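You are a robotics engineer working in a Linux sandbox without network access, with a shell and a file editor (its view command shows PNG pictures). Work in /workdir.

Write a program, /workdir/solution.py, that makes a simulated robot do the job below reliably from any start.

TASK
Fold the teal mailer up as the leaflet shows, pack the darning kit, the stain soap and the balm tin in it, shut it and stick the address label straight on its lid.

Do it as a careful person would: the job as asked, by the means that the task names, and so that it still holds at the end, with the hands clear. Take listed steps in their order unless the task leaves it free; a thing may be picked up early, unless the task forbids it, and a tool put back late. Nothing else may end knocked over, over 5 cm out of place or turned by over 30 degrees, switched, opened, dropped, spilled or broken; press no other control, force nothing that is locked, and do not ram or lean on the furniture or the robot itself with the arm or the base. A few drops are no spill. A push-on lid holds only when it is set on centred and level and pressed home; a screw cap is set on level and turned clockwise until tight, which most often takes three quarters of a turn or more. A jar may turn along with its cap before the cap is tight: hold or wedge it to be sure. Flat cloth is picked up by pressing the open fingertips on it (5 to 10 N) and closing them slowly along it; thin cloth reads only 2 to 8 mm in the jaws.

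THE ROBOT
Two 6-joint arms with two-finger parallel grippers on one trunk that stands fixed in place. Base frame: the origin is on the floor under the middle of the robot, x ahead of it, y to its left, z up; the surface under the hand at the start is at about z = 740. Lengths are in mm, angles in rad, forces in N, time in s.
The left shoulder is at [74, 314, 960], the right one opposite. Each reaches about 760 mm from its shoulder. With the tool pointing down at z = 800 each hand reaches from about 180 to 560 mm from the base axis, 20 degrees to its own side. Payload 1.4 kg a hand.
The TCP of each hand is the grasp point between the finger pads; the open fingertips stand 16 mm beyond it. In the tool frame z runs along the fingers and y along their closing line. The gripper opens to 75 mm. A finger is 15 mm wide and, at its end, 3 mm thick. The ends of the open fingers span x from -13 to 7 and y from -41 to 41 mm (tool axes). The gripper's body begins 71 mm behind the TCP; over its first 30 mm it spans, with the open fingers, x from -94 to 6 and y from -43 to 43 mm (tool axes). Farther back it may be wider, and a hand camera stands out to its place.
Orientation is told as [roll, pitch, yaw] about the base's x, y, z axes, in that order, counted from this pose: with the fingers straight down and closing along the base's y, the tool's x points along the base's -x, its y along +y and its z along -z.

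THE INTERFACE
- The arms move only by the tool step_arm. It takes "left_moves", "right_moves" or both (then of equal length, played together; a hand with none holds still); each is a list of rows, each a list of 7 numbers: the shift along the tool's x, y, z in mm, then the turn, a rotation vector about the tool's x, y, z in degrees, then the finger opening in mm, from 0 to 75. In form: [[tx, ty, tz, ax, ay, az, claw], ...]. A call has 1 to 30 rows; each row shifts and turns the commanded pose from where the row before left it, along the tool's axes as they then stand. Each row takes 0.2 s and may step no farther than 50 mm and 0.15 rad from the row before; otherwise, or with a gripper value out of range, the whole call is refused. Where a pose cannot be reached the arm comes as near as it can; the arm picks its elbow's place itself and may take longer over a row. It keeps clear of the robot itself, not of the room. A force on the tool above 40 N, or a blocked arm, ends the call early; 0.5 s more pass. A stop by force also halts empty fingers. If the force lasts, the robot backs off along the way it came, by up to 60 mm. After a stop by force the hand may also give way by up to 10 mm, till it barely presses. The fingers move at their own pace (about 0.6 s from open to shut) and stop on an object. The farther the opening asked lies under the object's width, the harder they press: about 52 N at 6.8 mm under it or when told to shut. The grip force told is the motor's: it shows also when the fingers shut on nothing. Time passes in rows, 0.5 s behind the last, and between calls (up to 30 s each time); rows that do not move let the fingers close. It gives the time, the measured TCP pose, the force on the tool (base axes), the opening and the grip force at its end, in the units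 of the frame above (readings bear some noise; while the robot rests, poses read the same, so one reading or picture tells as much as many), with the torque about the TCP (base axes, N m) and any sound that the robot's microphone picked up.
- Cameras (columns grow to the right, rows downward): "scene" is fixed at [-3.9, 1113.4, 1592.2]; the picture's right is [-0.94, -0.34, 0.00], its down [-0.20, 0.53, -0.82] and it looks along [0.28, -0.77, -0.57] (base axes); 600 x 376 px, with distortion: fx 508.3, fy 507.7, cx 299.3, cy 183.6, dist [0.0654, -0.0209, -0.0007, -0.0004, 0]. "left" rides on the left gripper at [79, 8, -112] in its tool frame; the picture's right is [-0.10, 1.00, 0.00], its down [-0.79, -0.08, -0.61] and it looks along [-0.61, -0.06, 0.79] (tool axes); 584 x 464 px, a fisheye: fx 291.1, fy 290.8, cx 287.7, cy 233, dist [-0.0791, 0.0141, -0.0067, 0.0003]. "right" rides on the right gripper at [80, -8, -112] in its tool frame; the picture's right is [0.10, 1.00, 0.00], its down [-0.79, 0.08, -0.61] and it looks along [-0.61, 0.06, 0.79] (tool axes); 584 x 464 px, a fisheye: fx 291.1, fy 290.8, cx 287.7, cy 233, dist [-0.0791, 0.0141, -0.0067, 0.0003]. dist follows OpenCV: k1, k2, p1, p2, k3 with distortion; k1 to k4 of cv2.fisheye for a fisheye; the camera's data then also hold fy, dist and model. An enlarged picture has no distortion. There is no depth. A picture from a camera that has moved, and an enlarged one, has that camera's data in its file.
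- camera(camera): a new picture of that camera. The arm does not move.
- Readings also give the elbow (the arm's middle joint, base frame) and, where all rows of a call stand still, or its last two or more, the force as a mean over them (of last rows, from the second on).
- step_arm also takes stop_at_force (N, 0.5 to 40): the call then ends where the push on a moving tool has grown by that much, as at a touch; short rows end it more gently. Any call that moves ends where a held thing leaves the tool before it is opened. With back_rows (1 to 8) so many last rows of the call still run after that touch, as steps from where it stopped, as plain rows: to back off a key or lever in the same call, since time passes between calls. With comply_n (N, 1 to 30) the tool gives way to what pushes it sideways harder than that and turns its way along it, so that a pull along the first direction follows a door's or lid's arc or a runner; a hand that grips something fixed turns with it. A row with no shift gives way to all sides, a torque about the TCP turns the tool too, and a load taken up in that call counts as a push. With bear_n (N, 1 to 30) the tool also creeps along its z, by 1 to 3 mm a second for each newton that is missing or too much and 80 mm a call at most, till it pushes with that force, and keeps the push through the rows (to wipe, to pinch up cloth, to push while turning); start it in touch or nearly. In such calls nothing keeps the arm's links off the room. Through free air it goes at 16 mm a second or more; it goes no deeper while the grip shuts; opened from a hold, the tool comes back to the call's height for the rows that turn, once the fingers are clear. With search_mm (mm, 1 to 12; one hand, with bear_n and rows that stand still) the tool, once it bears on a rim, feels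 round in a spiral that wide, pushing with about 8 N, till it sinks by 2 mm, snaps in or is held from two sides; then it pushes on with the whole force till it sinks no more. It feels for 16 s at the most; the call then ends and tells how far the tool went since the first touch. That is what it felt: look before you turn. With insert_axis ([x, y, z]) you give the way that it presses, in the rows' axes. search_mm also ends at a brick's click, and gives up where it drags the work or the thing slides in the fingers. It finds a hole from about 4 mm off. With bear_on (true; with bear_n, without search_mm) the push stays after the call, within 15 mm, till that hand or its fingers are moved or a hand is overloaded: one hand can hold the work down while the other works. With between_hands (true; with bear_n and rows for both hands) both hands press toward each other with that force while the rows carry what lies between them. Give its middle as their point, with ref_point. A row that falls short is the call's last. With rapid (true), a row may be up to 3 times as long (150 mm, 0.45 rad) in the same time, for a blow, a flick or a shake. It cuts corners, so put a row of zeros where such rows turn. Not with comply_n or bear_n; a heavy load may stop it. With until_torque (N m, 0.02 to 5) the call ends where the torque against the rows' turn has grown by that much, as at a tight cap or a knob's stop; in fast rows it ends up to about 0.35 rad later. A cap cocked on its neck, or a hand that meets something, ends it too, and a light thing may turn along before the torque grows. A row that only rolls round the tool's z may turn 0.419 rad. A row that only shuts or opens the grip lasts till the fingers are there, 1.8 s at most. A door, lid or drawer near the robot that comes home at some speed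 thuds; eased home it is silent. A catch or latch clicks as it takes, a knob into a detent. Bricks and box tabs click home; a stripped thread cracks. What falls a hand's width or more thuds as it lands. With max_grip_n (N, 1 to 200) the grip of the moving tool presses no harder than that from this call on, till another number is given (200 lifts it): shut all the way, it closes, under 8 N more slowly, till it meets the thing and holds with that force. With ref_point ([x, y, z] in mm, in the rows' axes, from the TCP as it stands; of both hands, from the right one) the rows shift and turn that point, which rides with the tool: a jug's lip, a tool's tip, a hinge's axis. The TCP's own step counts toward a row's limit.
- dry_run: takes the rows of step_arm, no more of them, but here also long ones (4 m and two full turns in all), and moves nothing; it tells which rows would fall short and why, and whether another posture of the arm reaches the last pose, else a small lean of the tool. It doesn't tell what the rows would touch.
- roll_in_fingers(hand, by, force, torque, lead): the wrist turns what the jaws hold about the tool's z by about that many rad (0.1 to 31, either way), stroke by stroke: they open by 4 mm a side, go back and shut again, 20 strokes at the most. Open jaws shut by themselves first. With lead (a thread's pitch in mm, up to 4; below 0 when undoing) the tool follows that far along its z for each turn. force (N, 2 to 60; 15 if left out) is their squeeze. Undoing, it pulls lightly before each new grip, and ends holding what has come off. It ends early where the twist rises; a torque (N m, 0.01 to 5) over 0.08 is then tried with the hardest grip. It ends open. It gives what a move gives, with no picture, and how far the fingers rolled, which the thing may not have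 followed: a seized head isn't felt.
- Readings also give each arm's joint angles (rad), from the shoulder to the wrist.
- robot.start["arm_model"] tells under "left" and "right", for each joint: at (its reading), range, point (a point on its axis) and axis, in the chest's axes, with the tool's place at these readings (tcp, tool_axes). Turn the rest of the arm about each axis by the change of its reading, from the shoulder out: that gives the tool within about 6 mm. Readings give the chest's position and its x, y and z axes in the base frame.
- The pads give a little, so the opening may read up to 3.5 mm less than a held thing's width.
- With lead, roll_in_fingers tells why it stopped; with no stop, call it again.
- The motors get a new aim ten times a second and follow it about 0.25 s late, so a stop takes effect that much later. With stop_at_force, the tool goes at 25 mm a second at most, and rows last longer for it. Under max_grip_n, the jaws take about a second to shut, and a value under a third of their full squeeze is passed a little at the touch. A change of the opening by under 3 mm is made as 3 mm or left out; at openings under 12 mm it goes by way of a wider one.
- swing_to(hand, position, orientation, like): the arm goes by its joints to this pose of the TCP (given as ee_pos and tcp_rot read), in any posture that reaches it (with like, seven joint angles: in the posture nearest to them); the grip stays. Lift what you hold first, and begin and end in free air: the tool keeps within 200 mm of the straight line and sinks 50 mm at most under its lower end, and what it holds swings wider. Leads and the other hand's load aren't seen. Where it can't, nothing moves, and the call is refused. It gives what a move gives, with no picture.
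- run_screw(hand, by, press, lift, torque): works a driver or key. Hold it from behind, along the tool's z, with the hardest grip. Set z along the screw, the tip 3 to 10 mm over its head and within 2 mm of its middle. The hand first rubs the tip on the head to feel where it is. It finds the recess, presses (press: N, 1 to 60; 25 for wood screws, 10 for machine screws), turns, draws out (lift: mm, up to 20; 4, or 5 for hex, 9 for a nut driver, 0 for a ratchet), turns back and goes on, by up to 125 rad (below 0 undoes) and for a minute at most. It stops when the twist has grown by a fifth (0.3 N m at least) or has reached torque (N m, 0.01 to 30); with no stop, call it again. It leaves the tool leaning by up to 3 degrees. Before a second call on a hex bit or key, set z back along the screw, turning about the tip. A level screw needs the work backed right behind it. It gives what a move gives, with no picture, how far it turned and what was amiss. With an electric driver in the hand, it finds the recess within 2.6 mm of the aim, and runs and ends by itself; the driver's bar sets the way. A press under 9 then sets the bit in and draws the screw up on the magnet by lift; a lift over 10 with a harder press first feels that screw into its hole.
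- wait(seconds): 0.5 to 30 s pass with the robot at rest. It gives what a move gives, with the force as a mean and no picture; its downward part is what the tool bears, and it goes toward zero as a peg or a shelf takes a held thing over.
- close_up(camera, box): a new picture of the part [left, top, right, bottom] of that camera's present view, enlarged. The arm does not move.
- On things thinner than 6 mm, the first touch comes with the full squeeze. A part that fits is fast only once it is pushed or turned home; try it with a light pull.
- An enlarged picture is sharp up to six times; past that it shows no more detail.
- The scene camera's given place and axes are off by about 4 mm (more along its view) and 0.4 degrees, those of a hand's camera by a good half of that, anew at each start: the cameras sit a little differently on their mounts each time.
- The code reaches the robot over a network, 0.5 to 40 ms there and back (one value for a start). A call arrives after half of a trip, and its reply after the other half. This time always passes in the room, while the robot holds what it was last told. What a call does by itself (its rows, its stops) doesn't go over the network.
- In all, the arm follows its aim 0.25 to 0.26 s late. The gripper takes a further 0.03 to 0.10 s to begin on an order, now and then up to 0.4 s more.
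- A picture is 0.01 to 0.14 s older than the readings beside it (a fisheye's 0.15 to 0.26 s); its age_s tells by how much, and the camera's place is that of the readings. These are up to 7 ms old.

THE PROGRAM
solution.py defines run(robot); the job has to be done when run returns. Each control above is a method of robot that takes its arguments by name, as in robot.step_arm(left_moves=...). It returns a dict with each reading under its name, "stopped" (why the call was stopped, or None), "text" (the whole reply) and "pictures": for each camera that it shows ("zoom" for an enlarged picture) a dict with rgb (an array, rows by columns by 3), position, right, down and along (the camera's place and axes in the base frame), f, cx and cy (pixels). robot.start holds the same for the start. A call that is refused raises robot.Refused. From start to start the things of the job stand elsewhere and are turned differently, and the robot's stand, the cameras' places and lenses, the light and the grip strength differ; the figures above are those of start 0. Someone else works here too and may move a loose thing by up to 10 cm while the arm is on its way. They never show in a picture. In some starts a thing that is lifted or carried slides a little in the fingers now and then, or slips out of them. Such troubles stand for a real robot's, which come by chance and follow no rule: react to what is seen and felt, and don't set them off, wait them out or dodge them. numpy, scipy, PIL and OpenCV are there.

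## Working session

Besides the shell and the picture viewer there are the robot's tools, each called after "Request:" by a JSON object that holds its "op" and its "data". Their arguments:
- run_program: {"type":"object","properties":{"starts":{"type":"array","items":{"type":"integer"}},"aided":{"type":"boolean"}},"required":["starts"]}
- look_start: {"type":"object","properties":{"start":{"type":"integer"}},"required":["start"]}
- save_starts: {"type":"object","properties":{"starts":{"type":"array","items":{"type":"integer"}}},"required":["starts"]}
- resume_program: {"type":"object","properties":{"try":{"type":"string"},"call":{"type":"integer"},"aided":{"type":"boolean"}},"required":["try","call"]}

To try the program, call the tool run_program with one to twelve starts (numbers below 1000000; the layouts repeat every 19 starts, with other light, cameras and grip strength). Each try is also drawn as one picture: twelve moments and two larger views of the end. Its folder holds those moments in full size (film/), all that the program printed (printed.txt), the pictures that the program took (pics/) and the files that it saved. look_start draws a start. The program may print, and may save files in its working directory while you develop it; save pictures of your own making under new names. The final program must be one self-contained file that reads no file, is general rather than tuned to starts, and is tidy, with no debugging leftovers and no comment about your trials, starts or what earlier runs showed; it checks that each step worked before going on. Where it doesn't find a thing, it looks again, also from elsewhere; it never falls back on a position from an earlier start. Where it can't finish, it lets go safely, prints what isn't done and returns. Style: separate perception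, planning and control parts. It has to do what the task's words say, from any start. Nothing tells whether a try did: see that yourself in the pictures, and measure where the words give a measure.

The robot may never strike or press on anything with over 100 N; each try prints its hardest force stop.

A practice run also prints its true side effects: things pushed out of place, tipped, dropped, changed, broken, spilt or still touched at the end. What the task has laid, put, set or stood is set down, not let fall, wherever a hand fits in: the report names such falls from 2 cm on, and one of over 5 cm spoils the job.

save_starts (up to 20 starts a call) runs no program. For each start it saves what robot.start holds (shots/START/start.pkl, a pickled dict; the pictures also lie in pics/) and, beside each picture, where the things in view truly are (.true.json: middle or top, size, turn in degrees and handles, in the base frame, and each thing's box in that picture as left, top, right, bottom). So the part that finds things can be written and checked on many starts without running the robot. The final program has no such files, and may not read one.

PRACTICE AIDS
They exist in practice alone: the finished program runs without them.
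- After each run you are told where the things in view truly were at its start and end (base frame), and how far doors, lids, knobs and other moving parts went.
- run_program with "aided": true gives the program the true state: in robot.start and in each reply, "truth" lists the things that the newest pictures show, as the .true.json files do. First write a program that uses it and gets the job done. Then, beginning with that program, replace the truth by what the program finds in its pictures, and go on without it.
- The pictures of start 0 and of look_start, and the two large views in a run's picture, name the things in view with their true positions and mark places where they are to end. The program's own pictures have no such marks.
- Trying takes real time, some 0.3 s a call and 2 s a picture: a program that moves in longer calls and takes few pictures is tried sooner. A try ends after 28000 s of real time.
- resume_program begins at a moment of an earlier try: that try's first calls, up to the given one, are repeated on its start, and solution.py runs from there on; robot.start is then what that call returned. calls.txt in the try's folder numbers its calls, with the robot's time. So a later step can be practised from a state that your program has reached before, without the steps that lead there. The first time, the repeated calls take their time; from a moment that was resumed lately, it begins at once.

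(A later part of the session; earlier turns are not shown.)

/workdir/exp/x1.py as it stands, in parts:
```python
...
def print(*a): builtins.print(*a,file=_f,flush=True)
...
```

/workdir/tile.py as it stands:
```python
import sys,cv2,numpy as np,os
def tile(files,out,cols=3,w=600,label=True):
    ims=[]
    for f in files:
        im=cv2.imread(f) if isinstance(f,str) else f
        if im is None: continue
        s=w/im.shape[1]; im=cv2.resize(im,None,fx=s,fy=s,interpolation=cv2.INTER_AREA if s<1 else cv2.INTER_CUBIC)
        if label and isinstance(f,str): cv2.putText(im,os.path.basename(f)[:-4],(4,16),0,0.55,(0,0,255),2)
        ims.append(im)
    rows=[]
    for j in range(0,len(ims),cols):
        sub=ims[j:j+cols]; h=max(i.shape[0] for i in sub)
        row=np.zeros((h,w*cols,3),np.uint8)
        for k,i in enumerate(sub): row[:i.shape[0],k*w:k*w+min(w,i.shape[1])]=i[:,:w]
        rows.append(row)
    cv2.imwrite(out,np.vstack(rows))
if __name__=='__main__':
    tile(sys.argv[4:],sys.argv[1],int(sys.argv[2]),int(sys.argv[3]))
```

View /tmp/check.png

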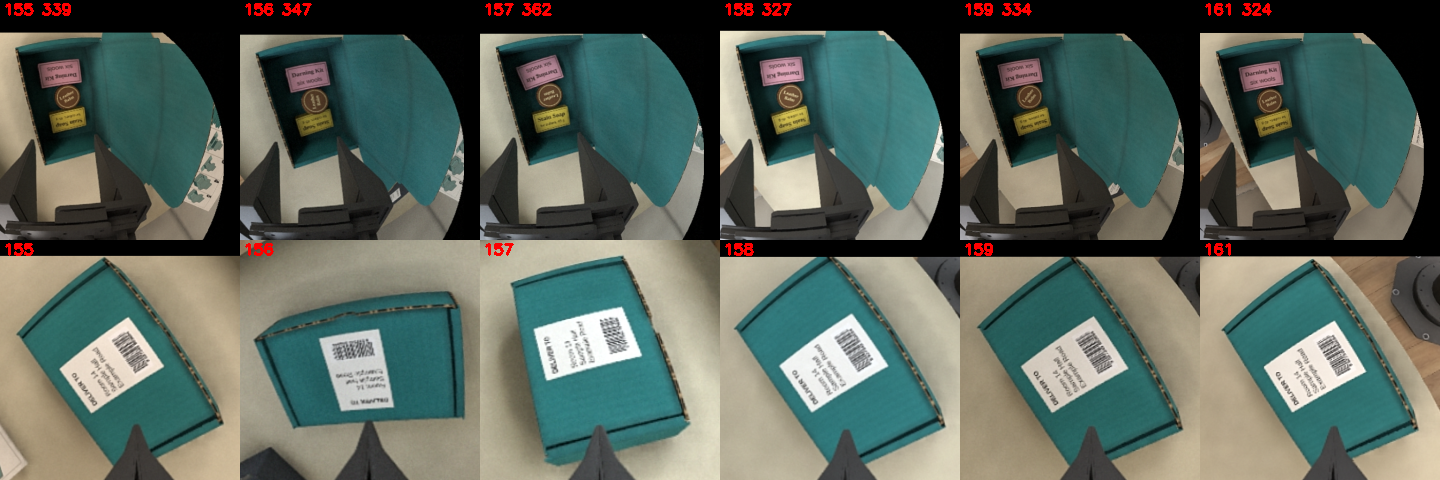

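Request:
{"op": "run_program", "data": {"starts": [162,163,165,167,169,171]}}

```text
start 162: the program ran to its end; ended at 904 s after 426 calls; force stops 0; side effects: none; picture: runs/169_start162/film.png
truly, at the start (base frame, mm): teal mailer middle [355.0, -101.0, 741.0], turned -77.0 degrees; darning kit middle [457.0, 308.0, 748.0], turned -3.0 degrees; teal mailer inside top [359.0, -100.0, 743.0], turned -77.0 degrees; stain soap middle [355.0, 352.0, 748.0], turned -60.0 degrees; balm tin middle [520.0, 210.0, 748.0], turned 162.0 degrees; address label middle [422.0, -401.0, 815.0], turned -100.0 degrees; teal mailer front wall middle [260.0, -123.0, 741.0], turned to 0.0 degrees (shut 90.0, open 0.0); teal mailer left inner wall middle [307.0, 105.0, 741.0], turned to 0.0 degrees (shut 90.0, open 0.0); teal mailer right front ear middle [291.0, -248.0, 741.0], turned to -0.0 degrees (shut 90.0, open 0.0); teal mailer right outer wall middle [387.0, -235.0, 741.0], turned to 0.0 degrees (shut 90.0, open 0.0); teal mailer left wall top middle [315.0, 69.0, 741.0], turned to 0.0 degrees (shut 90.0, open 0.0); teal mailer left front ear middle [232.0, 2.0, 741.0], turned to -0.0 degrees (shut 90.0, open 0.0); teal mailer back wall middle [451.0, -78.0, 741.0], turned to -0.0 degrees (shut 90.0, open 0.0); teal mailer left outer wall middle [324.0, 33.0, 741.0], turned to 0.0 degrees (shut 90.0, open 0.0); teal mailer right wall top middle [395.0, -271.0, 741.0], turned to 0.0 degrees (shut 90.0, open 0.0); teal mailer left back ear middle [420.0, 47.0, 741.0], turned to 0.0 degrees (shut 90.0, open 0.0)
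truly, at the end (base frame, mm): teal mailer middle [397.0, 34.0, 741.0], turned -93.0 degrees; darning kit middle [395.0, 80.0, 751.0], turned -4.0 degrees; stain soap middle [390.0, -18.0, 751.0], turned 1.0 degrees; balm tin middle [401.0, 29.0, 751.0], turned 80.0 degrees; address label middle [399.0, 32.0, 809.0], turned -92.0 degrees; label feeder middle [459.0, -408.0, 777.0], turned -100.0 degrees; teal mailer left wall top middle [402.0, 134.0, 809.0], turned to 92.2 degrees (shut 90.0, open 0.0); teal mailer left front ear middle [366.0, 136.0, 775.0], turned to 89.6 degrees (shut 90.0, open 0.0); teal mailer left outer wall middle [402.0, 138.0, 776.0], turned to 89.6 degrees (shut 90.0, open 0.0); teal mailer left inner wall middle [401.0, 131.0, 776.0], turned to 87.2 degrees (shut 90.0, open 0.0); teal mailer right wall top middle [392.0, -66.0, 809.0], turned to 92.6 degrees (shut 90.0, open 0.0); teal mailer right front ear middle [356.0, -64.0, 775.0], turned to 89.6 degrees (shut 90.0, open 0.0); teal mailer right outer wall middle [392.0, -69.0, 776.0], turned to 89.6 degrees (shut 90.0, open 0.0); teal mailer right inner wall middle [392.0, -62.0, 776.0], turned to 86.8 degrees (shut 90.0, open 0.0); teal mailer front wall middle [332.0, 37.0, 775.0], turned to 89.4 degrees (shut 90.0, open 0.0); teal mailer tuck flap middle [335.0, 37.0, 774.0], turned to 88.4 degrees (shut 90.0, open 0.0)
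truly, parts that move: teal mailer front wall turns from 90 (shut) to 0 (open) degrees: 0 at the start, 0 to 89.6 on the way, 89.4 at the end; teal mailer left inner wall turns from 90 (shut) to 0 (open) degrees: 0 at the start, 0 to 108.2 on the way, 87.2 at the end; teal mailer right front ear turns from 90 (shut) to 0 (open) degrees: -0 at the start, -0 to 152.6 on the way, 89.6 at the end; teal mailer right outer wall turns from 90 (shut) to 0 (open) degrees: 0 at the start, -2 to 90.4 on the way, 89.6 at the end; teal mailer left wall top turns from 90 (shut) to 0 (open) degrees: 0 at the start, 0 to 98.2 on the way, 92.2 at the end; teal mailer left front ear turns from 90 (shut) to 0 (open) degrees: -0 at the start, -0 to 156.1 on the way, 89.6 at the end; teal mailer back wall turns from 90 (shut) to 0 (open) degrees: -0 at the start, -0 to 161.8 on the way, 90.9 at the end; teal mailer left outer wall turns from 90 (shut) to 0 (open) degrees: 0 at the start, -0.3 to 90.4 on the way, 89.6 at the end
The mailer is folded, packed, shut and labelled.

start 163: the program ran to its end; ended at 860 s after 413 calls; force stops 0; side effects: none; picture: runs/169_start163/film.png
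truly, at the start (base frame, mm): teal mailer middle [428.0, -69.0, 741.0], turned -76.0 degrees; darning kit middle [644.0, 237.0, 748.0], turned -69.0 degrees; teal mailer inside top [432.0, -68.0, 743.0], turned -76.0 degrees; stain soap middle [404.0, 330.0, 748.0], turned 71.0 degrees; balm tin middle [552.0, 347.0, 748.0], turned -132.0 degrees; address label middle [348.0, -375.0, 815.0], turned -108.0 degrees; label feeder middle [384.0, -387.0, 777.0], turned -108.0 degrees; teal mailer left inner wall middle [376.0, 137.0, 741.0], turned to 0.0 degrees (shut 90.0, open 0.0); teal mailer left wall top middle [385.0, 101.0, 741.0], turned to 0.0 degrees (shut 90.0, open 0.0); teal mailer left outer wall middle [394.0, 65.0, 741.0], turned to 0.0 degrees (shut 90.0, open 0.0); teal mailer left front ear middle [303.0, 32.0, 741.0], turned to -0.0 degrees (shut 90.0, open 0.0); teal mailer left back ear middle [490.0, 80.0, 741.0], turned to 0.0 degrees (shut 90.0, open 0.0); teal mailer right inner wall middle [480.0, -274.0, 741.0], turned to 0.0 degrees (shut 90.0, open 0.0); teal mailer right front ear middle [366.0, -217.0, 741.0], turned to -0.0 degrees (shut 90.0, open 0.0); teal mailer right wall top middle [471.0, -238.0, 741.0], turned to 0.0 degrees (shut 90.0, open 0.0); teal mailer left lid wing middle [589.0, 93.0, 741.0], turned to 0.0 degrees (shut 90.0, open 0.0)
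truly, at the end (base frame, mm): teal mailer middle [385.0, 20.0, 741.0], turned -90.0 degrees; darning kit middle [383.0, 68.0, 751.0], turned -3.0 degrees; teal mailer inside top [389.0, 20.0, 743.0], turned -90.0 degrees; stain soap middle [386.0, -29.0, 751.0], turned 3.0 degrees; address label middle [388.0, 19.0, 809.0], turned -89.0 degrees; label feeder middle [384.0, -387.0, 777.0], turned -108.0 degrees; teal mailer left wall top middle [385.0, 120.0, 810.0], turned to 88.4 degrees (shut 90.0, open 0.0); teal mailer left front ear middle [350.0, 120.0, 775.0], turned to 89.6 degrees (shut 90.0, open 0.0); teal mailer left outer wall middle [385.0, 123.0, 776.0], turned to 89.6 degrees (shut 90.0, open 0.0); teal mailer left inner wall middle [385.0, 116.0, 776.0], turned to 91.0 degrees (shut 90.0, open 0.0); teal mailer left lid wing middle [386.0, 106.0, 782.0], turned to 102.4 degrees (shut 90.0, open 0.0); teal mailer right wall top middle [386.0, -80.0, 809.0], turned to 91.6 degrees (shut 90.0, open 0.0); teal mailer left back ear middle [420.0, 120.0, 774.0], turned to 89.6 degrees (shut 90.0, open 0.0); teal mailer right front ear middle [350.0, -80.0, 775.0], turned to 89.6 degrees (shut 90.0, open 0.0); teal mailer right outer wall middle [386.0, -84.0, 776.0], turned to 89.6 degrees (shut 90.0, open 0.0); teal mailer right inner wall middle [386.0, -77.0, 776.0], turned to 87.8 degrees (shut 90.0, open 0.0)
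truly, parts that move: teal mailer left inner wall turns from 90 (shut) to 0 (open) degrees: 0 at the start, 0 to 108.6 on the way, 91 at the end; teal mailer left wall top turns from 90 (shut) to 0 (open) degrees: 0 at the start, 0 to 97.8 on the way, 88.4 at the end; teal mailer left outer wall turns from 90 (shut) to 0 (open) degrees: 0 at the start, -0.2 to 90.4 on the way, 89.6 at the end; teal mailer left front ear turns from 90 (shut) to 0 (open) degrees: -0 at the start, -0 to 151.3 on the way, 89.6 at the end; teal mailer left back ear turns from 90 (shut) to 0 (open) degrees: 0 at the start, -76.6 to 153.2 on the way, 89.6 at the end; teal mailer right inner wall turns from 90 (shut) to 0 (open) degrees: 0 at the start, 0 to 108.9 on the way, 87.8 at the end; teal mailer right front ear turns from 90 (shut) to 0 (open) degrees: -0 at the start, -0 to 150.5 on the way, 89.6 at the end; teal mailer right wall top turns from 90 (shut) to 0 (open) degrees: 0 at the start, 0 to 97.8 on the way, 91.6 at the end
The mailer is folded, packed, shut and labelled.

start 165: the program ran to its end; ended at 951 s after 459 calls; force stops 0; side effects: none; picture: runs/169_start165/film.png
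truly, at the start (base frame, mm): teal mailer middle [304.0, -39.0, 741.0], turned -105.0 degrees; darning kit middle [235.0, 346.0, 748.0], turned -147.0 degrees; teal mailer inside top [308.0, -40.0, 743.0], turned -105.0 degrees; stain soap middle [244.0, 216.0, 748.0], turned 119.0 degrees; balm tin middle [462.0, 290.0, 748.0], turned 47.0 degrees; address label middle [476.0, -380.0, 815.0], turned -122.0 degrees; teal mailer right outer wall middle [268.0, -171.0, 741.0], turned to 0.0 degrees (shut 90.0, open 0.0); teal mailer left inner wall middle [360.0, 165.0, 741.0], turned to 0.0 degrees (shut 90.0, open 0.0); teal mailer right back ear middle [364.0, -188.0, 741.0], turned to 0.0 degrees (shut 90.0, open 0.0); teal mailer back wall middle [399.0, -65.0, 741.0], turned to -0.0 degrees (shut 90.0, open 0.0); teal mailer left wall top middle [350.0, 130.0, 741.0], turned to 0.0 degrees (shut 90.0, open 0.0); teal mailer right wall top middle [258.0, -208.0, 741.0], turned to 0.0 degrees (shut 90.0, open 0.0); teal mailer left outer wall middle [340.0, 94.0, 741.0], turned to 0.0 degrees (shut 90.0, open 0.0); teal mailer right front ear middle [177.0, -138.0, 741.0], turned to -0.0 degrees (shut 90.0, open 0.0); teal mailer left front ear middle [245.0, 111.0, 741.0], turned to -0.0 degrees (shut 90.0, open 0.0); teal mailer front wall middle [210.0, -13.0, 741.0], turned to 0.0 degrees (shut 90.0, open 0.0)
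truly, at the end (base frame, mm): teal mailer middle [403.0, 21.0, 741.0], turned -91.0 degrees; stain soap middle [399.0, -32.0, 751.0], turned -179.0 degrees; balm tin middle [411.0, 15.0, 751.0], turned -22.0 degrees; address label middle [403.0, 20.0, 809.0], turned -91.0 degrees; label feeder middle [509.0, -400.0, 777.0], turned -121.0 degrees; teal mailer left wall top middle [405.0, 121.0, 809.0], turned to 92.6 degrees (shut 90.0, open 0.0); teal mailer left front ear middle [369.0, 122.0, 775.0], turned to 89.6 degrees (shut 90.0, open 0.0); teal mailer left outer wall middle [405.0, 124.0, 776.0], turned to 89.6 degrees (shut 90.0, open 0.0); teal mailer left inner wall middle [405.0, 117.0, 776.0], turned to 86.8 degrees (shut 90.0, open 0.0); teal mailer left lid wing middle [405.0, 107.0, 782.0], turned to 102.3 degrees (shut 90.0, open 0.0); teal mailer left back ear middle [440.0, 120.0, 774.0], turned to 89.6 degrees (shut 90.0, open 0.0); teal mailer right wall top middle [401.0, -79.0, 809.0], turned to 92.3 degrees (shut 90.0, open 0.0); teal mailer right front ear middle [366.0, -79.0, 775.0], turned to 89.6 degrees (shut 90.0, open 0.0); teal mailer right outer wall middle [401.0, -83.0, 776.0], turned to 89.6 degrees (shut 90.0, open 0.0); teal mailer right inner wall middle [401.0, -76.0, 776.0], turned to 87.1 degrees (shut 90.0, open 0.0); teal mailer right lid wing middle [402.0, -65.0, 782.0], turned to 103.1 degrees (shut 90.0, open 0.0)
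truly, parts that move: teal mailer right outer wall turns from 90 (shut) to 0 (open) degrees: 0 at the start, -2.2 to 90 on the way, 89.6 at the end; teal mailer left inner wall turns from 90 (shut) to 0 (open) degrees: 0 at the start, 0 to 109.8 on the way, 86.8 at the end; teal mailer right back ear turns from 90 (shut) to 0 (open) degrees: 0 at the start, -77 to 168.9 on the way, 89.6 at the end; teal mailer back wall turns from 90 (shut) to 0 (open) degrees: -0 at the start, -0 to 161.8 on the way, 91 at the end; teal mailer left wall top turns from 90 (shut) to 0 (open) degrees: 0 at the start, 0 to 98 on the way, 92.6 at the end; teal mailer right wall top turns from 90 (shut) to 0 (open) degrees: 0 at the start, 0 to 98 on the way, 92.3 at the end; teal mailer left outer wall turns from 90 (shut) to 0 (open) degrees: 0 at the start, -0.2 to 90.4 on the way, 89.6 at the end; teal mailer right front ear turns from 90 (shut) to 0 (open) degrees: -0 at the start, -0 to 153.8 on the way, 89.6 at the end
The stain soap has slipped out of the jaws.
The mailer is folded, packed, shut and labelled.

start 167: the program ran to its end; ended at 899 s after 437 calls; force stops 1, the hardest at 40 N; side effects: none; picture: runs/169_start167/film.png
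truly, at the start (base frame, mm): teal mailer middle [394.0, -38.0, 741.0], turned -81.0 degrees; darning kit middle [384.0, 327.0, 748.0], turned 134.0 degrees; teal mailer inside top [398.0, -37.0, 743.0], turned -81.0 degrees; stain soap middle [509.0, 183.0, 748.0], turned -41.0 degrees; balm tin middle [555.0, 292.0, 748.0], turned 54.0 degrees; address label middle [356.0, -415.0, 815.0], turned -113.0 degrees; teal mailer front wall middle [297.0, -54.0, 741.0], turned to 0.0 degrees (shut 90.0, open 0.0); teal mailer right front ear middle [319.0, -181.0, 741.0], turned to -0.0 degrees (shut 90.0, open 0.0); teal mailer right outer wall middle [416.0, -174.0, 741.0], turned to 0.0 degrees (shut 90.0, open 0.0); teal mailer right wall top middle [422.0, -211.0, 741.0], turned to 0.0 degrees (shut 90.0, open 0.0); teal mailer right inner wall middle [428.0, -247.0, 741.0], turned to 0.0 degrees (shut 90.0, open 0.0); teal mailer left front ear middle [278.0, 74.0, 741.0], turned to -0.0 degrees (shut 90.0, open 0.0); teal mailer back wall middle [491.0, -22.0, 741.0], turned to -0.0 degrees (shut 90.0, open 0.0); teal mailer right back ear middle [510.0, -149.0, 741.0], turned to 0.0 degrees (shut 90.0, open 0.0); teal mailer left outer wall middle [372.0, 98.0, 741.0], turned to 0.0 degrees (shut 90.0, open 0.0); teal mailer left wall top middle [366.0, 135.0, 741.0], turned to 0.0 degrees (shut 90.0, open 0.0)
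truly, at the end (base frame, mm): teal mailer middle [402.0, 23.0, 741.0], turned -93.0 degrees; teal mailer inside top [406.0, 22.0, 743.0], turned -93.0 degrees; stain soap middle [392.0, -28.0, 751.0], turned 0.0 degrees; balm tin middle [397.0, 18.0, 751.0], turned -32.0 degrees; address label middle [401.0, 21.0, 809.0], turned -92.0 degrees; label feeder middle [391.0, -430.0, 777.0], turned -113.0 degrees; teal mailer left wall top middle [407.0, 123.0, 809.0], turned to 91.0 degrees (shut 90.0, open 0.0); teal mailer left front ear middle [371.0, 124.0, 775.0], turned to 89.6 degrees (shut 90.0, open 0.0); teal mailer left outer wall middle [407.0, 126.0, 776.0], turned to 89.6 degrees (shut 90.0, open 0.0); teal mailer left inner wall middle [407.0, 119.0, 776.0], turned to 88.4 degrees (shut 90.0, open 0.0); teal mailer left lid wing middle [407.0, 109.0, 782.0], turned to 102.4 degrees (shut 90.0, open 0.0); teal mailer left back ear middle [441.0, 121.0, 774.0], turned to 89.6 degrees (shut 90.0, open 0.0); teal mailer right wall top middle [398.0, -77.0, 809.0], turned to 92.6 degrees (shut 90.0, open 0.0); teal mailer right front ear middle [362.0, -76.0, 775.0], turned to 89.6 degrees (shut 90.0, open 0.0); teal mailer right outer wall middle [398.0, -81.0, 776.0], turned to 89.6 degrees (shut 90.0, open 0.0); teal mailer right inner wall middle [398.0, -74.0, 776.0], turned to 86.8 degrees (shut 90.0, open 0.0)
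truly, parts that move: teal mailer front wall turns from 90 (shut) to 0 (open) degrees: 0 at the start, 0 to 89.5 on the way, 89.3 at the end; teal mailer right front ear turns from 90 (shut) to 0 (open) degrees: -0 at the start, -0 to 152 on the way, 89.6 at the end; teal mailer right outer wall turns from 90 (shut) to 0 (open) degrees: 0 at the start, 0 to 90.4 on the way, 89.6 at the end; teal mailer right wall top turns from 90 (shut) to 0 (open) degrees: 0 at the start, 0 to 98.2 on the way, 92.6 at the end; teal mailer right inner wall turns from 90 (shut) to 0 (open) degrees: 0 at the start, 0 to 109.3 on the way, 86.8 at the end; teal mailer left front ear turns from 90 (shut) to 0 (open) degrees: -0 at the start, -0 to 156.2 on the way, 89.6 at the end; teal mailer back wall turns from 90 (shut) to 0 (open) degrees: -0 at the start, -0 to 161.8 on the way, 91 at the end; teal mailer right back ear turns from 90 (shut) to 0 (open) degrees: 0 at the start, -76.9 to 160.7 on the way, 89.6 at the end
The mailer is folded, packed, shut and labelled.

start 169: the program ran to its end; ended at 958 s after 459 calls; force stops 0; side effects: none; picture: runs/169_start169/film.png
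truly, at the start (base frame, mm): teal mailer middle [261.0, 33.0, 741.0], turned -65.0 degrees; darning kit middle [353.0, 478.0, 748.0], turned -140.0 degrees; teal mailer inside top [265.0, 34.0, 743.0], turned -65.0 degrees; stain soap middle [351.0, 321.0, 748.0], turned 84.0 degrees; balm tin middle [426.0, 351.0, 748.0], turned -6.0 degrees; address label middle [428.0, -316.0, 815.0], turned -58.0 degrees; teal mailer left back ear middle [293.0, 190.0, 741.0], turned to 0.0 degrees (shut 90.0, open 0.0); teal mailer right outer wall middle [321.0, -91.0, 741.0], turned to 0.0 degrees (shut 90.0, open 0.0); teal mailer front wall middle [173.0, -9.0, 741.0], turned to 0.0 degrees (shut 90.0, open 0.0); teal mailer back wall middle [350.0, 75.0, 741.0], turned to -0.0 degrees (shut 90.0, open 0.0); teal mailer left lid wing middle [387.0, 223.0, 741.0], turned to 0.0 degrees (shut 90.0, open 0.0); teal mailer right front ear middle [230.0, -125.0, 741.0], turned to -0.0 degrees (shut 90.0, open 0.0); teal mailer left inner wall middle [170.0, 224.0, 741.0], turned to 0.0 degrees (shut 90.0, open 0.0); teal mailer left wall top middle [186.0, 191.0, 741.0], turned to 0.0 degrees (shut 90.0, open 0.0); teal mailer right wall top middle [337.0, -125.0, 741.0], turned to 0.0 degrees (shut 90.0, open 0.0); teal mailer right back ear middle [404.0, -42.0, 741.0], turned to 0.0 degrees (shut 90.0, open 0.0)
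truly, at the end (base frame, mm): teal mailer middle [392.0, 22.0, 741.0], turned -93.0 degrees; teal mailer inside top [396.0, 22.0, 743.0], turned -93.0 degrees; stain soap middle [386.0, -30.0, 751.0], turned -1.0 degrees; balm tin middle [396.0, 17.0, 751.0], turned -90.0 degrees; address label middle [385.0, 17.0, 809.0], turned -95.0 degrees; label feeder middle [460.0, -295.0, 777.0], turned -58.0 degrees; teal mailer left wall top middle [397.0, 122.0, 809.0], turned to 92.1 degrees (shut 90.0, open 0.0); teal mailer left outer wall middle [397.0, 126.0, 776.0], turned to 89.6 degrees (shut 90.0, open 0.0); teal mailer left inner wall middle [397.0, 119.0, 776.0], turned to 87.3 degrees (shut 90.0, open 0.0); teal mailer left lid wing middle [397.0, 109.0, 782.0], turned to 102.3 degrees (shut 90.0, open 0.0); teal mailer left back ear middle [432.0, 120.0, 774.0], turned to 89.6 degrees (shut 90.0, open 0.0); teal mailer right wall top middle [386.0, -78.0, 809.0], turned to 92.5 degrees (shut 90.0, open 0.0); teal mailer right front ear middle [351.0, -76.0, 775.0], turned to 89.6 degrees (shut 90.0, open 0.0); teal mailer right outer wall middle [386.0, -81.0, 776.0], turned to 89.6 degrees (shut 90.0, open 0.0); teal mailer right inner wall middle [386.0, -74.0, 776.0], turned to 86.9 degrees (shut 90.0, open 0.0); teal mailer right lid wing middle [388.0, -64.0, 782.0], turned to 103.1 degrees (shut 90.0, open 0.0)
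truly, parts that move: teal mailer left back ear turns from 90 (shut) to 0 (open) degrees: 0 at the start, -77.1 to 150.1 on the way, 89.6 at the end; teal mailer right outer wall turns from 90 (shut) to 0 (open) degrees: 0 at the start, -1.1 to 90.3 on the way, 89.6 at the end; teal mailer front wall turns from 90 (shut) to 0 (open) degrees: 0 at the start, 0 to 89.5 on the way, 89.4 at the end; teal mailer back wall turns from 90 (shut) to 0 (open) degrees: -0 at the start, -0 to 161.8 on the way, 90.9 at the end; teal mailer left lid wing turns from 90 (shut) to 0 (open) degrees: 0 at the start, -24.8 to 172 on the way, 102.3 at the end; teal mailer right front ear turns from 90 (shut) to 0 (open) degrees: -0 at the start, -0 to 152.4 on the way, 89.6 at the end; teal mailer left inner wall turns from 90 (shut) to 0 (open) degrees: 0 at the start, 0 to 108.2 on the way, 87.3 at the end; teal mailer left wall top turns from 90 (shut) to 0 (open) degrees: 0 at the start, 0 to 98 on the way, 92.1 at the end
The mailer is folded, packed, shut and labelled.

start 171: the program ran to its end; ended at 868 s after 409 calls; force stops 0; side effects: none; picture: runs/169_start171/film.png
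truly, at the start (base frame, mm): teal mailer middle [302.0, 48.0, 741.0], turned -87.0 degrees; darning kit middle [521.0, 262.0, 748.0], turned 8.0 degrees; teal mailer inside top [306.0, 48.0, 743.0], turned -87.0 degrees; stain soap middle [571.0, 349.0, 748.0], turned -33.0 degrees; balm tin middle [439.0, 378.0, 748.0], turned -126.0 degrees; address label middle [393.0, -392.0, 815.0], turned -81.0 degrees; teal mailer left inner wall middle [292.0, 259.0, 741.0], turned to 0.0 degrees (shut 90.0, open 0.0); teal mailer right outer wall middle [308.0, -89.0, 741.0], turned to 0.0 degrees (shut 90.0, open 0.0); teal mailer right front ear middle [211.0, -85.0, 741.0], turned to -0.0 degrees (shut 90.0, open 0.0); teal mailer left wall top middle [293.0, 223.0, 741.0], turned to 0.0 degrees (shut 90.0, open 0.0); teal mailer right wall top middle [310.0, -127.0, 741.0], turned to 0.0 degrees (shut 90.0, open 0.0); teal mailer left outer wall middle [295.0, 185.0, 741.0], turned to 0.0 degrees (shut 90.0, open 0.0); teal mailer front wall middle [204.0, 43.0, 741.0], turned to 0.0 degrees (shut 90.0, open 0.0); teal mailer left back ear middle [392.0, 181.0, 741.0], turned to 0.0 degrees (shut 90.0, open 0.0); teal mailer right inner wall middle [311.0, -163.0, 741.0], turned to 0.0 degrees (shut 90.0, open 0.0); teal mailer right back ear middle [404.0, -76.0, 741.0], turned to 0.0 degrees (shut 90.0, open 0.0)
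truly, at the end (base frame, mm): teal mailer middle [396.0, 13.0, 741.0], turned -92.0 degrees; darning kit middle [395.0, 58.0, 751.0], turned -4.0 degrees; teal mailer inside top [400.0, 13.0, 743.0], turned -92.0 degrees; stain soap middle [383.0, -41.0, 751.0], turned 1.0 degrees; address label middle [397.0, 13.0, 809.0], turned -92.0 degrees; label feeder middle [430.0, -386.0, 777.0], turned -81.0 degrees; teal mailer left wall top middle [400.0, 114.0, 810.0], turned to 89.9 degrees (shut 90.0, open 0.0); teal mailer left front ear middle [364.0, 115.0, 775.0], turned to 89.6 degrees (shut 90.0, open 0.0); teal mailer left outer wall middle [400.0, 117.0, 776.0], turned to 89.6 degrees (shut 90.0, open 0.0); teal mailer left inner wall middle [400.0, 110.0, 776.0], turned to 89.5 degrees (shut 90.0, open 0.0); teal mailer left lid wing middle [400.0, 100.0, 782.0], turned to 102.4 degrees (shut 90.0, open 0.0); teal mailer right wall top middle [391.0, -87.0, 809.0], turned to 92.3 degrees (shut 90.0, open 0.0); teal mailer left back ear middle [435.0, 112.0, 774.0], turned to 89.6 degrees (shut 90.0, open 0.0); teal mailer right front ear middle [356.0, -85.0, 775.0], turned to 89.6 degrees (shut 90.0, open 0.0); teal mailer right outer wall middle [391.0, -90.0, 776.0], turned to 89.6 degrees (shut 90.0, open 0.0); teal mailer right inner wall middle [391.0, -83.0, 776.0], turned to 87.1 degrees (shut 90.0, open 0.0)
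truly, parts that move: teal mailer left inner wall turns from 90 (shut) to 0 (open) degrees: 0 at the start, 0 to 111 on the way, 89.5 at the end; teal mailer right outer wall turns from 90 (shut) to 0 (open) degrees: 0 at the start, 0 to 90.4 on the way, 89.6 at the end; teal mailer right front ear turns from 90 (shut) to 0 (open) degrees: -0 at the start, -0 to 150 on the way, 89.6 at the end; teal mailer left wall top turns from 90 (shut) to 0 (open) degrees: 0 at the start, 0 to 97.8 on the way, 89.9 at the end; teal mailer right wall top turns from 90 (shut) to 0 (open) degrees: 0 at the start, 0 to 97.7 on the way, 92.3 at the end; teal mailer left outer wall turns from 90 (shut) to 0 (open) degrees: 0 at the start, -0.1 to 90.4 on the way, 89.6 at the end; teal mailer front wall turns from 90 (shut) to 0 (open) degrees: 0 at the start, 0 to 89.6 on the way, 89.3 at the end; teal mailer left back ear turns from 90 (shut) to 0 (open) degrees: 0 at the start, -77 to 162.2 on the way, 89.6 at the end
The mailer is folded, packed, shut and labelled.
```

```bash
cd /workdir; python3 check.py 169; ls runs/169_start167 ; grep -v -E "^[0-9]+ [0-9.]+ s (step_arm|camera)$" runs/169_start167/calls.txt | head -30; echo ---; grep -v -E "^[0-9]+ [0-9.]+ s (step_arm|camera)$" runs/169_start163/calls.txt | head -30; echo ---; ls runs/169_start165/pics | grep png | tr '\n' ' ' | sed 's/.png//g; s/_left/L/g; s/_right/R/g'
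```

```text
calls.txt
film
film.png
pics
printed.txt
solution.py
47 81.6 s close_up
120 228.4 s wait
152 304.3 s wait
159 326.0 s wait
175 361.9 s wait
199 412.4 s wait
206 434.2 s wait
227 477.8 s wait
323 663.0 s wait
335 690.7 s wait
349 724.6 s wait
356 747.1 s wait
383 809.3 s wait
---
46 69.3 s close_up
108 197.1 s wait
133 268.8 s wait
140 290.4 s wait
156 326.0 s wait
180 376.3 s wait
187 398.0 s wait
203 433.9 s wait
294 617.5 s wait
313 655.6 s wait
329 694.6 s wait
336 717.1 s wait
363 776.7 s wait
---
000L 000R 000_scene 005L 008L 010L 013L 015L 018L 020L 023L 025L 028L 033R 036R 038R 041R 043R 046R 048R 050R 053R 056R 058_zoom 061R 063L 066L 068L 071L 084L 098L 109L 111L 114L 116L 130L 134L 141L 144L 154R 156R 169R 171R 187R 189R 203L 211L 219L 224L 234L 257L 259L 268R 276R 283R 293R 295R 318L 320L 325L 332L 339L 341L 346L 354L 360L 362L 367L 375L 378L 380L 386R 395R 397R 402R 409R 417L 424L 434L 442R 445R 448R 455L 457L 465R 467R 474L 484L 512L 
```

View /tmp/check.png

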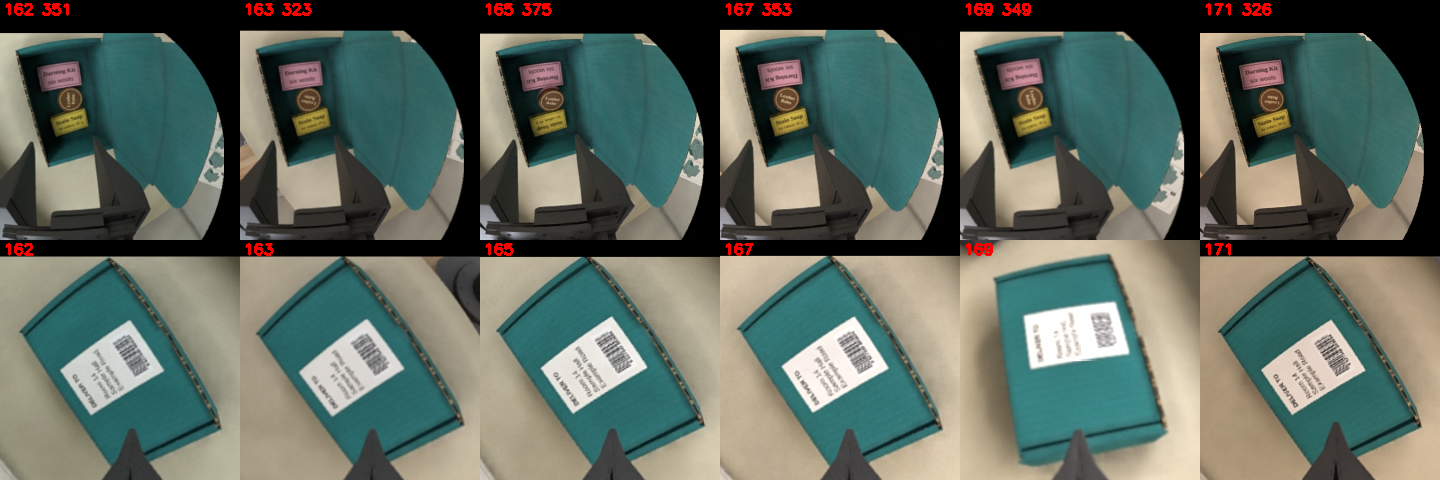

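```bash
cd /workdir && P=runs/169_start165/pics && python3 tile.py /tmp/slip.png 5 290 $P/098_left.png $P/109_left.png $P/111_left.png $P/114_left.png $P/116_left.png; cmp solution.py final_v8.py && cmp solution.py runs/169_start171/solution.py && echo same-as-tested; head -24 solution.py; grep -n -i -E "open\(|pickle|truth|trial|start [0-9]|debug|todo|earlier run" solution.py; grep -n "print(" solution.py; python3 - <<'EOF'
import ast,re
s=open('/workdir/solution.py').read(); t=ast.parse(s)
names=[n.name for n in ast.walk(t) if isinstance(n,(ast.FunctionDef,ast.ClassDef))]+[x.id for n in t.body if isinstance(n,ast.Assign) for x in ast.walk(n.targets[0]) if isinstance(x,ast.Name)]
print('unused:',[n for n in set(names) if len(re.findall(r'\b'+n+r'\b',s))<2 and not n.startswith('__')])
EOF
```

```text
same-as-tested
"""Folds the teal mailer up, packs the three items in it, shuts it and sticks the address label on its lid.

Perception fits models of the mailer, the items and the label to their outlines in the pictures; views of the flat
blank also tell how the arms and cameras truly stand. Planning lays out the hands' ways in the mailer's own frame and
picks, for each stage, a place for the mailer that leaves both arms room. Control plays those ways, checks each step by
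picture, grip or sound, and repeats it where it has not worked.

Lengths are in mm; joint angles are in rad and all other angles in degrees.
"""
import re
from contextlib import suppress
from functools import partial
from itertools import product

import cv2
import numpy as np
from scipy.optimize import least_squares
from scipy.spatial.transform import Rotation

# ----------------------------------------------------------------------------------------------------------------------
# GEOMETRY AND MODELS
# ----------------------------------------------------------------------------------------------------------------------

TABLE = 740.0
2493:                print(f'The {name} has slipped out of the jaws.')
2590:                print(f'The {name} was not set down: it lies in the box as it has fallen.')
2867:                print(f'While letting go: {trouble}.')
2879:        print(f'Stopped: {trouble}. Not done: {", ".join(to_do)}.')
2882:        print('The mailer is folded, packed, shut and labelled.')
unused: []
```

View /tmp/slip.png

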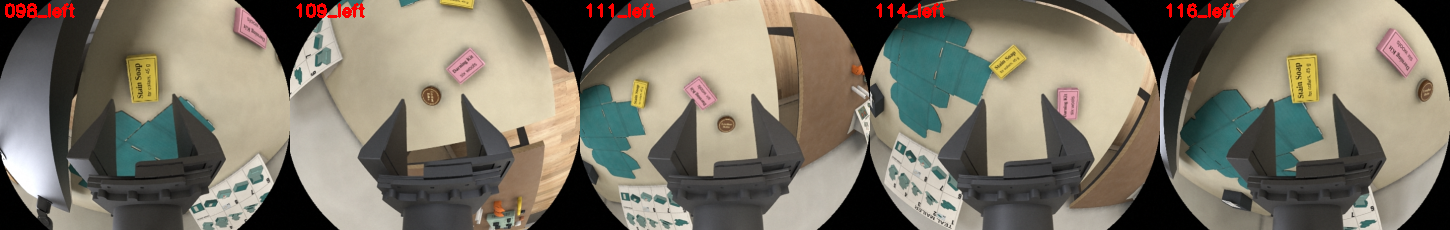

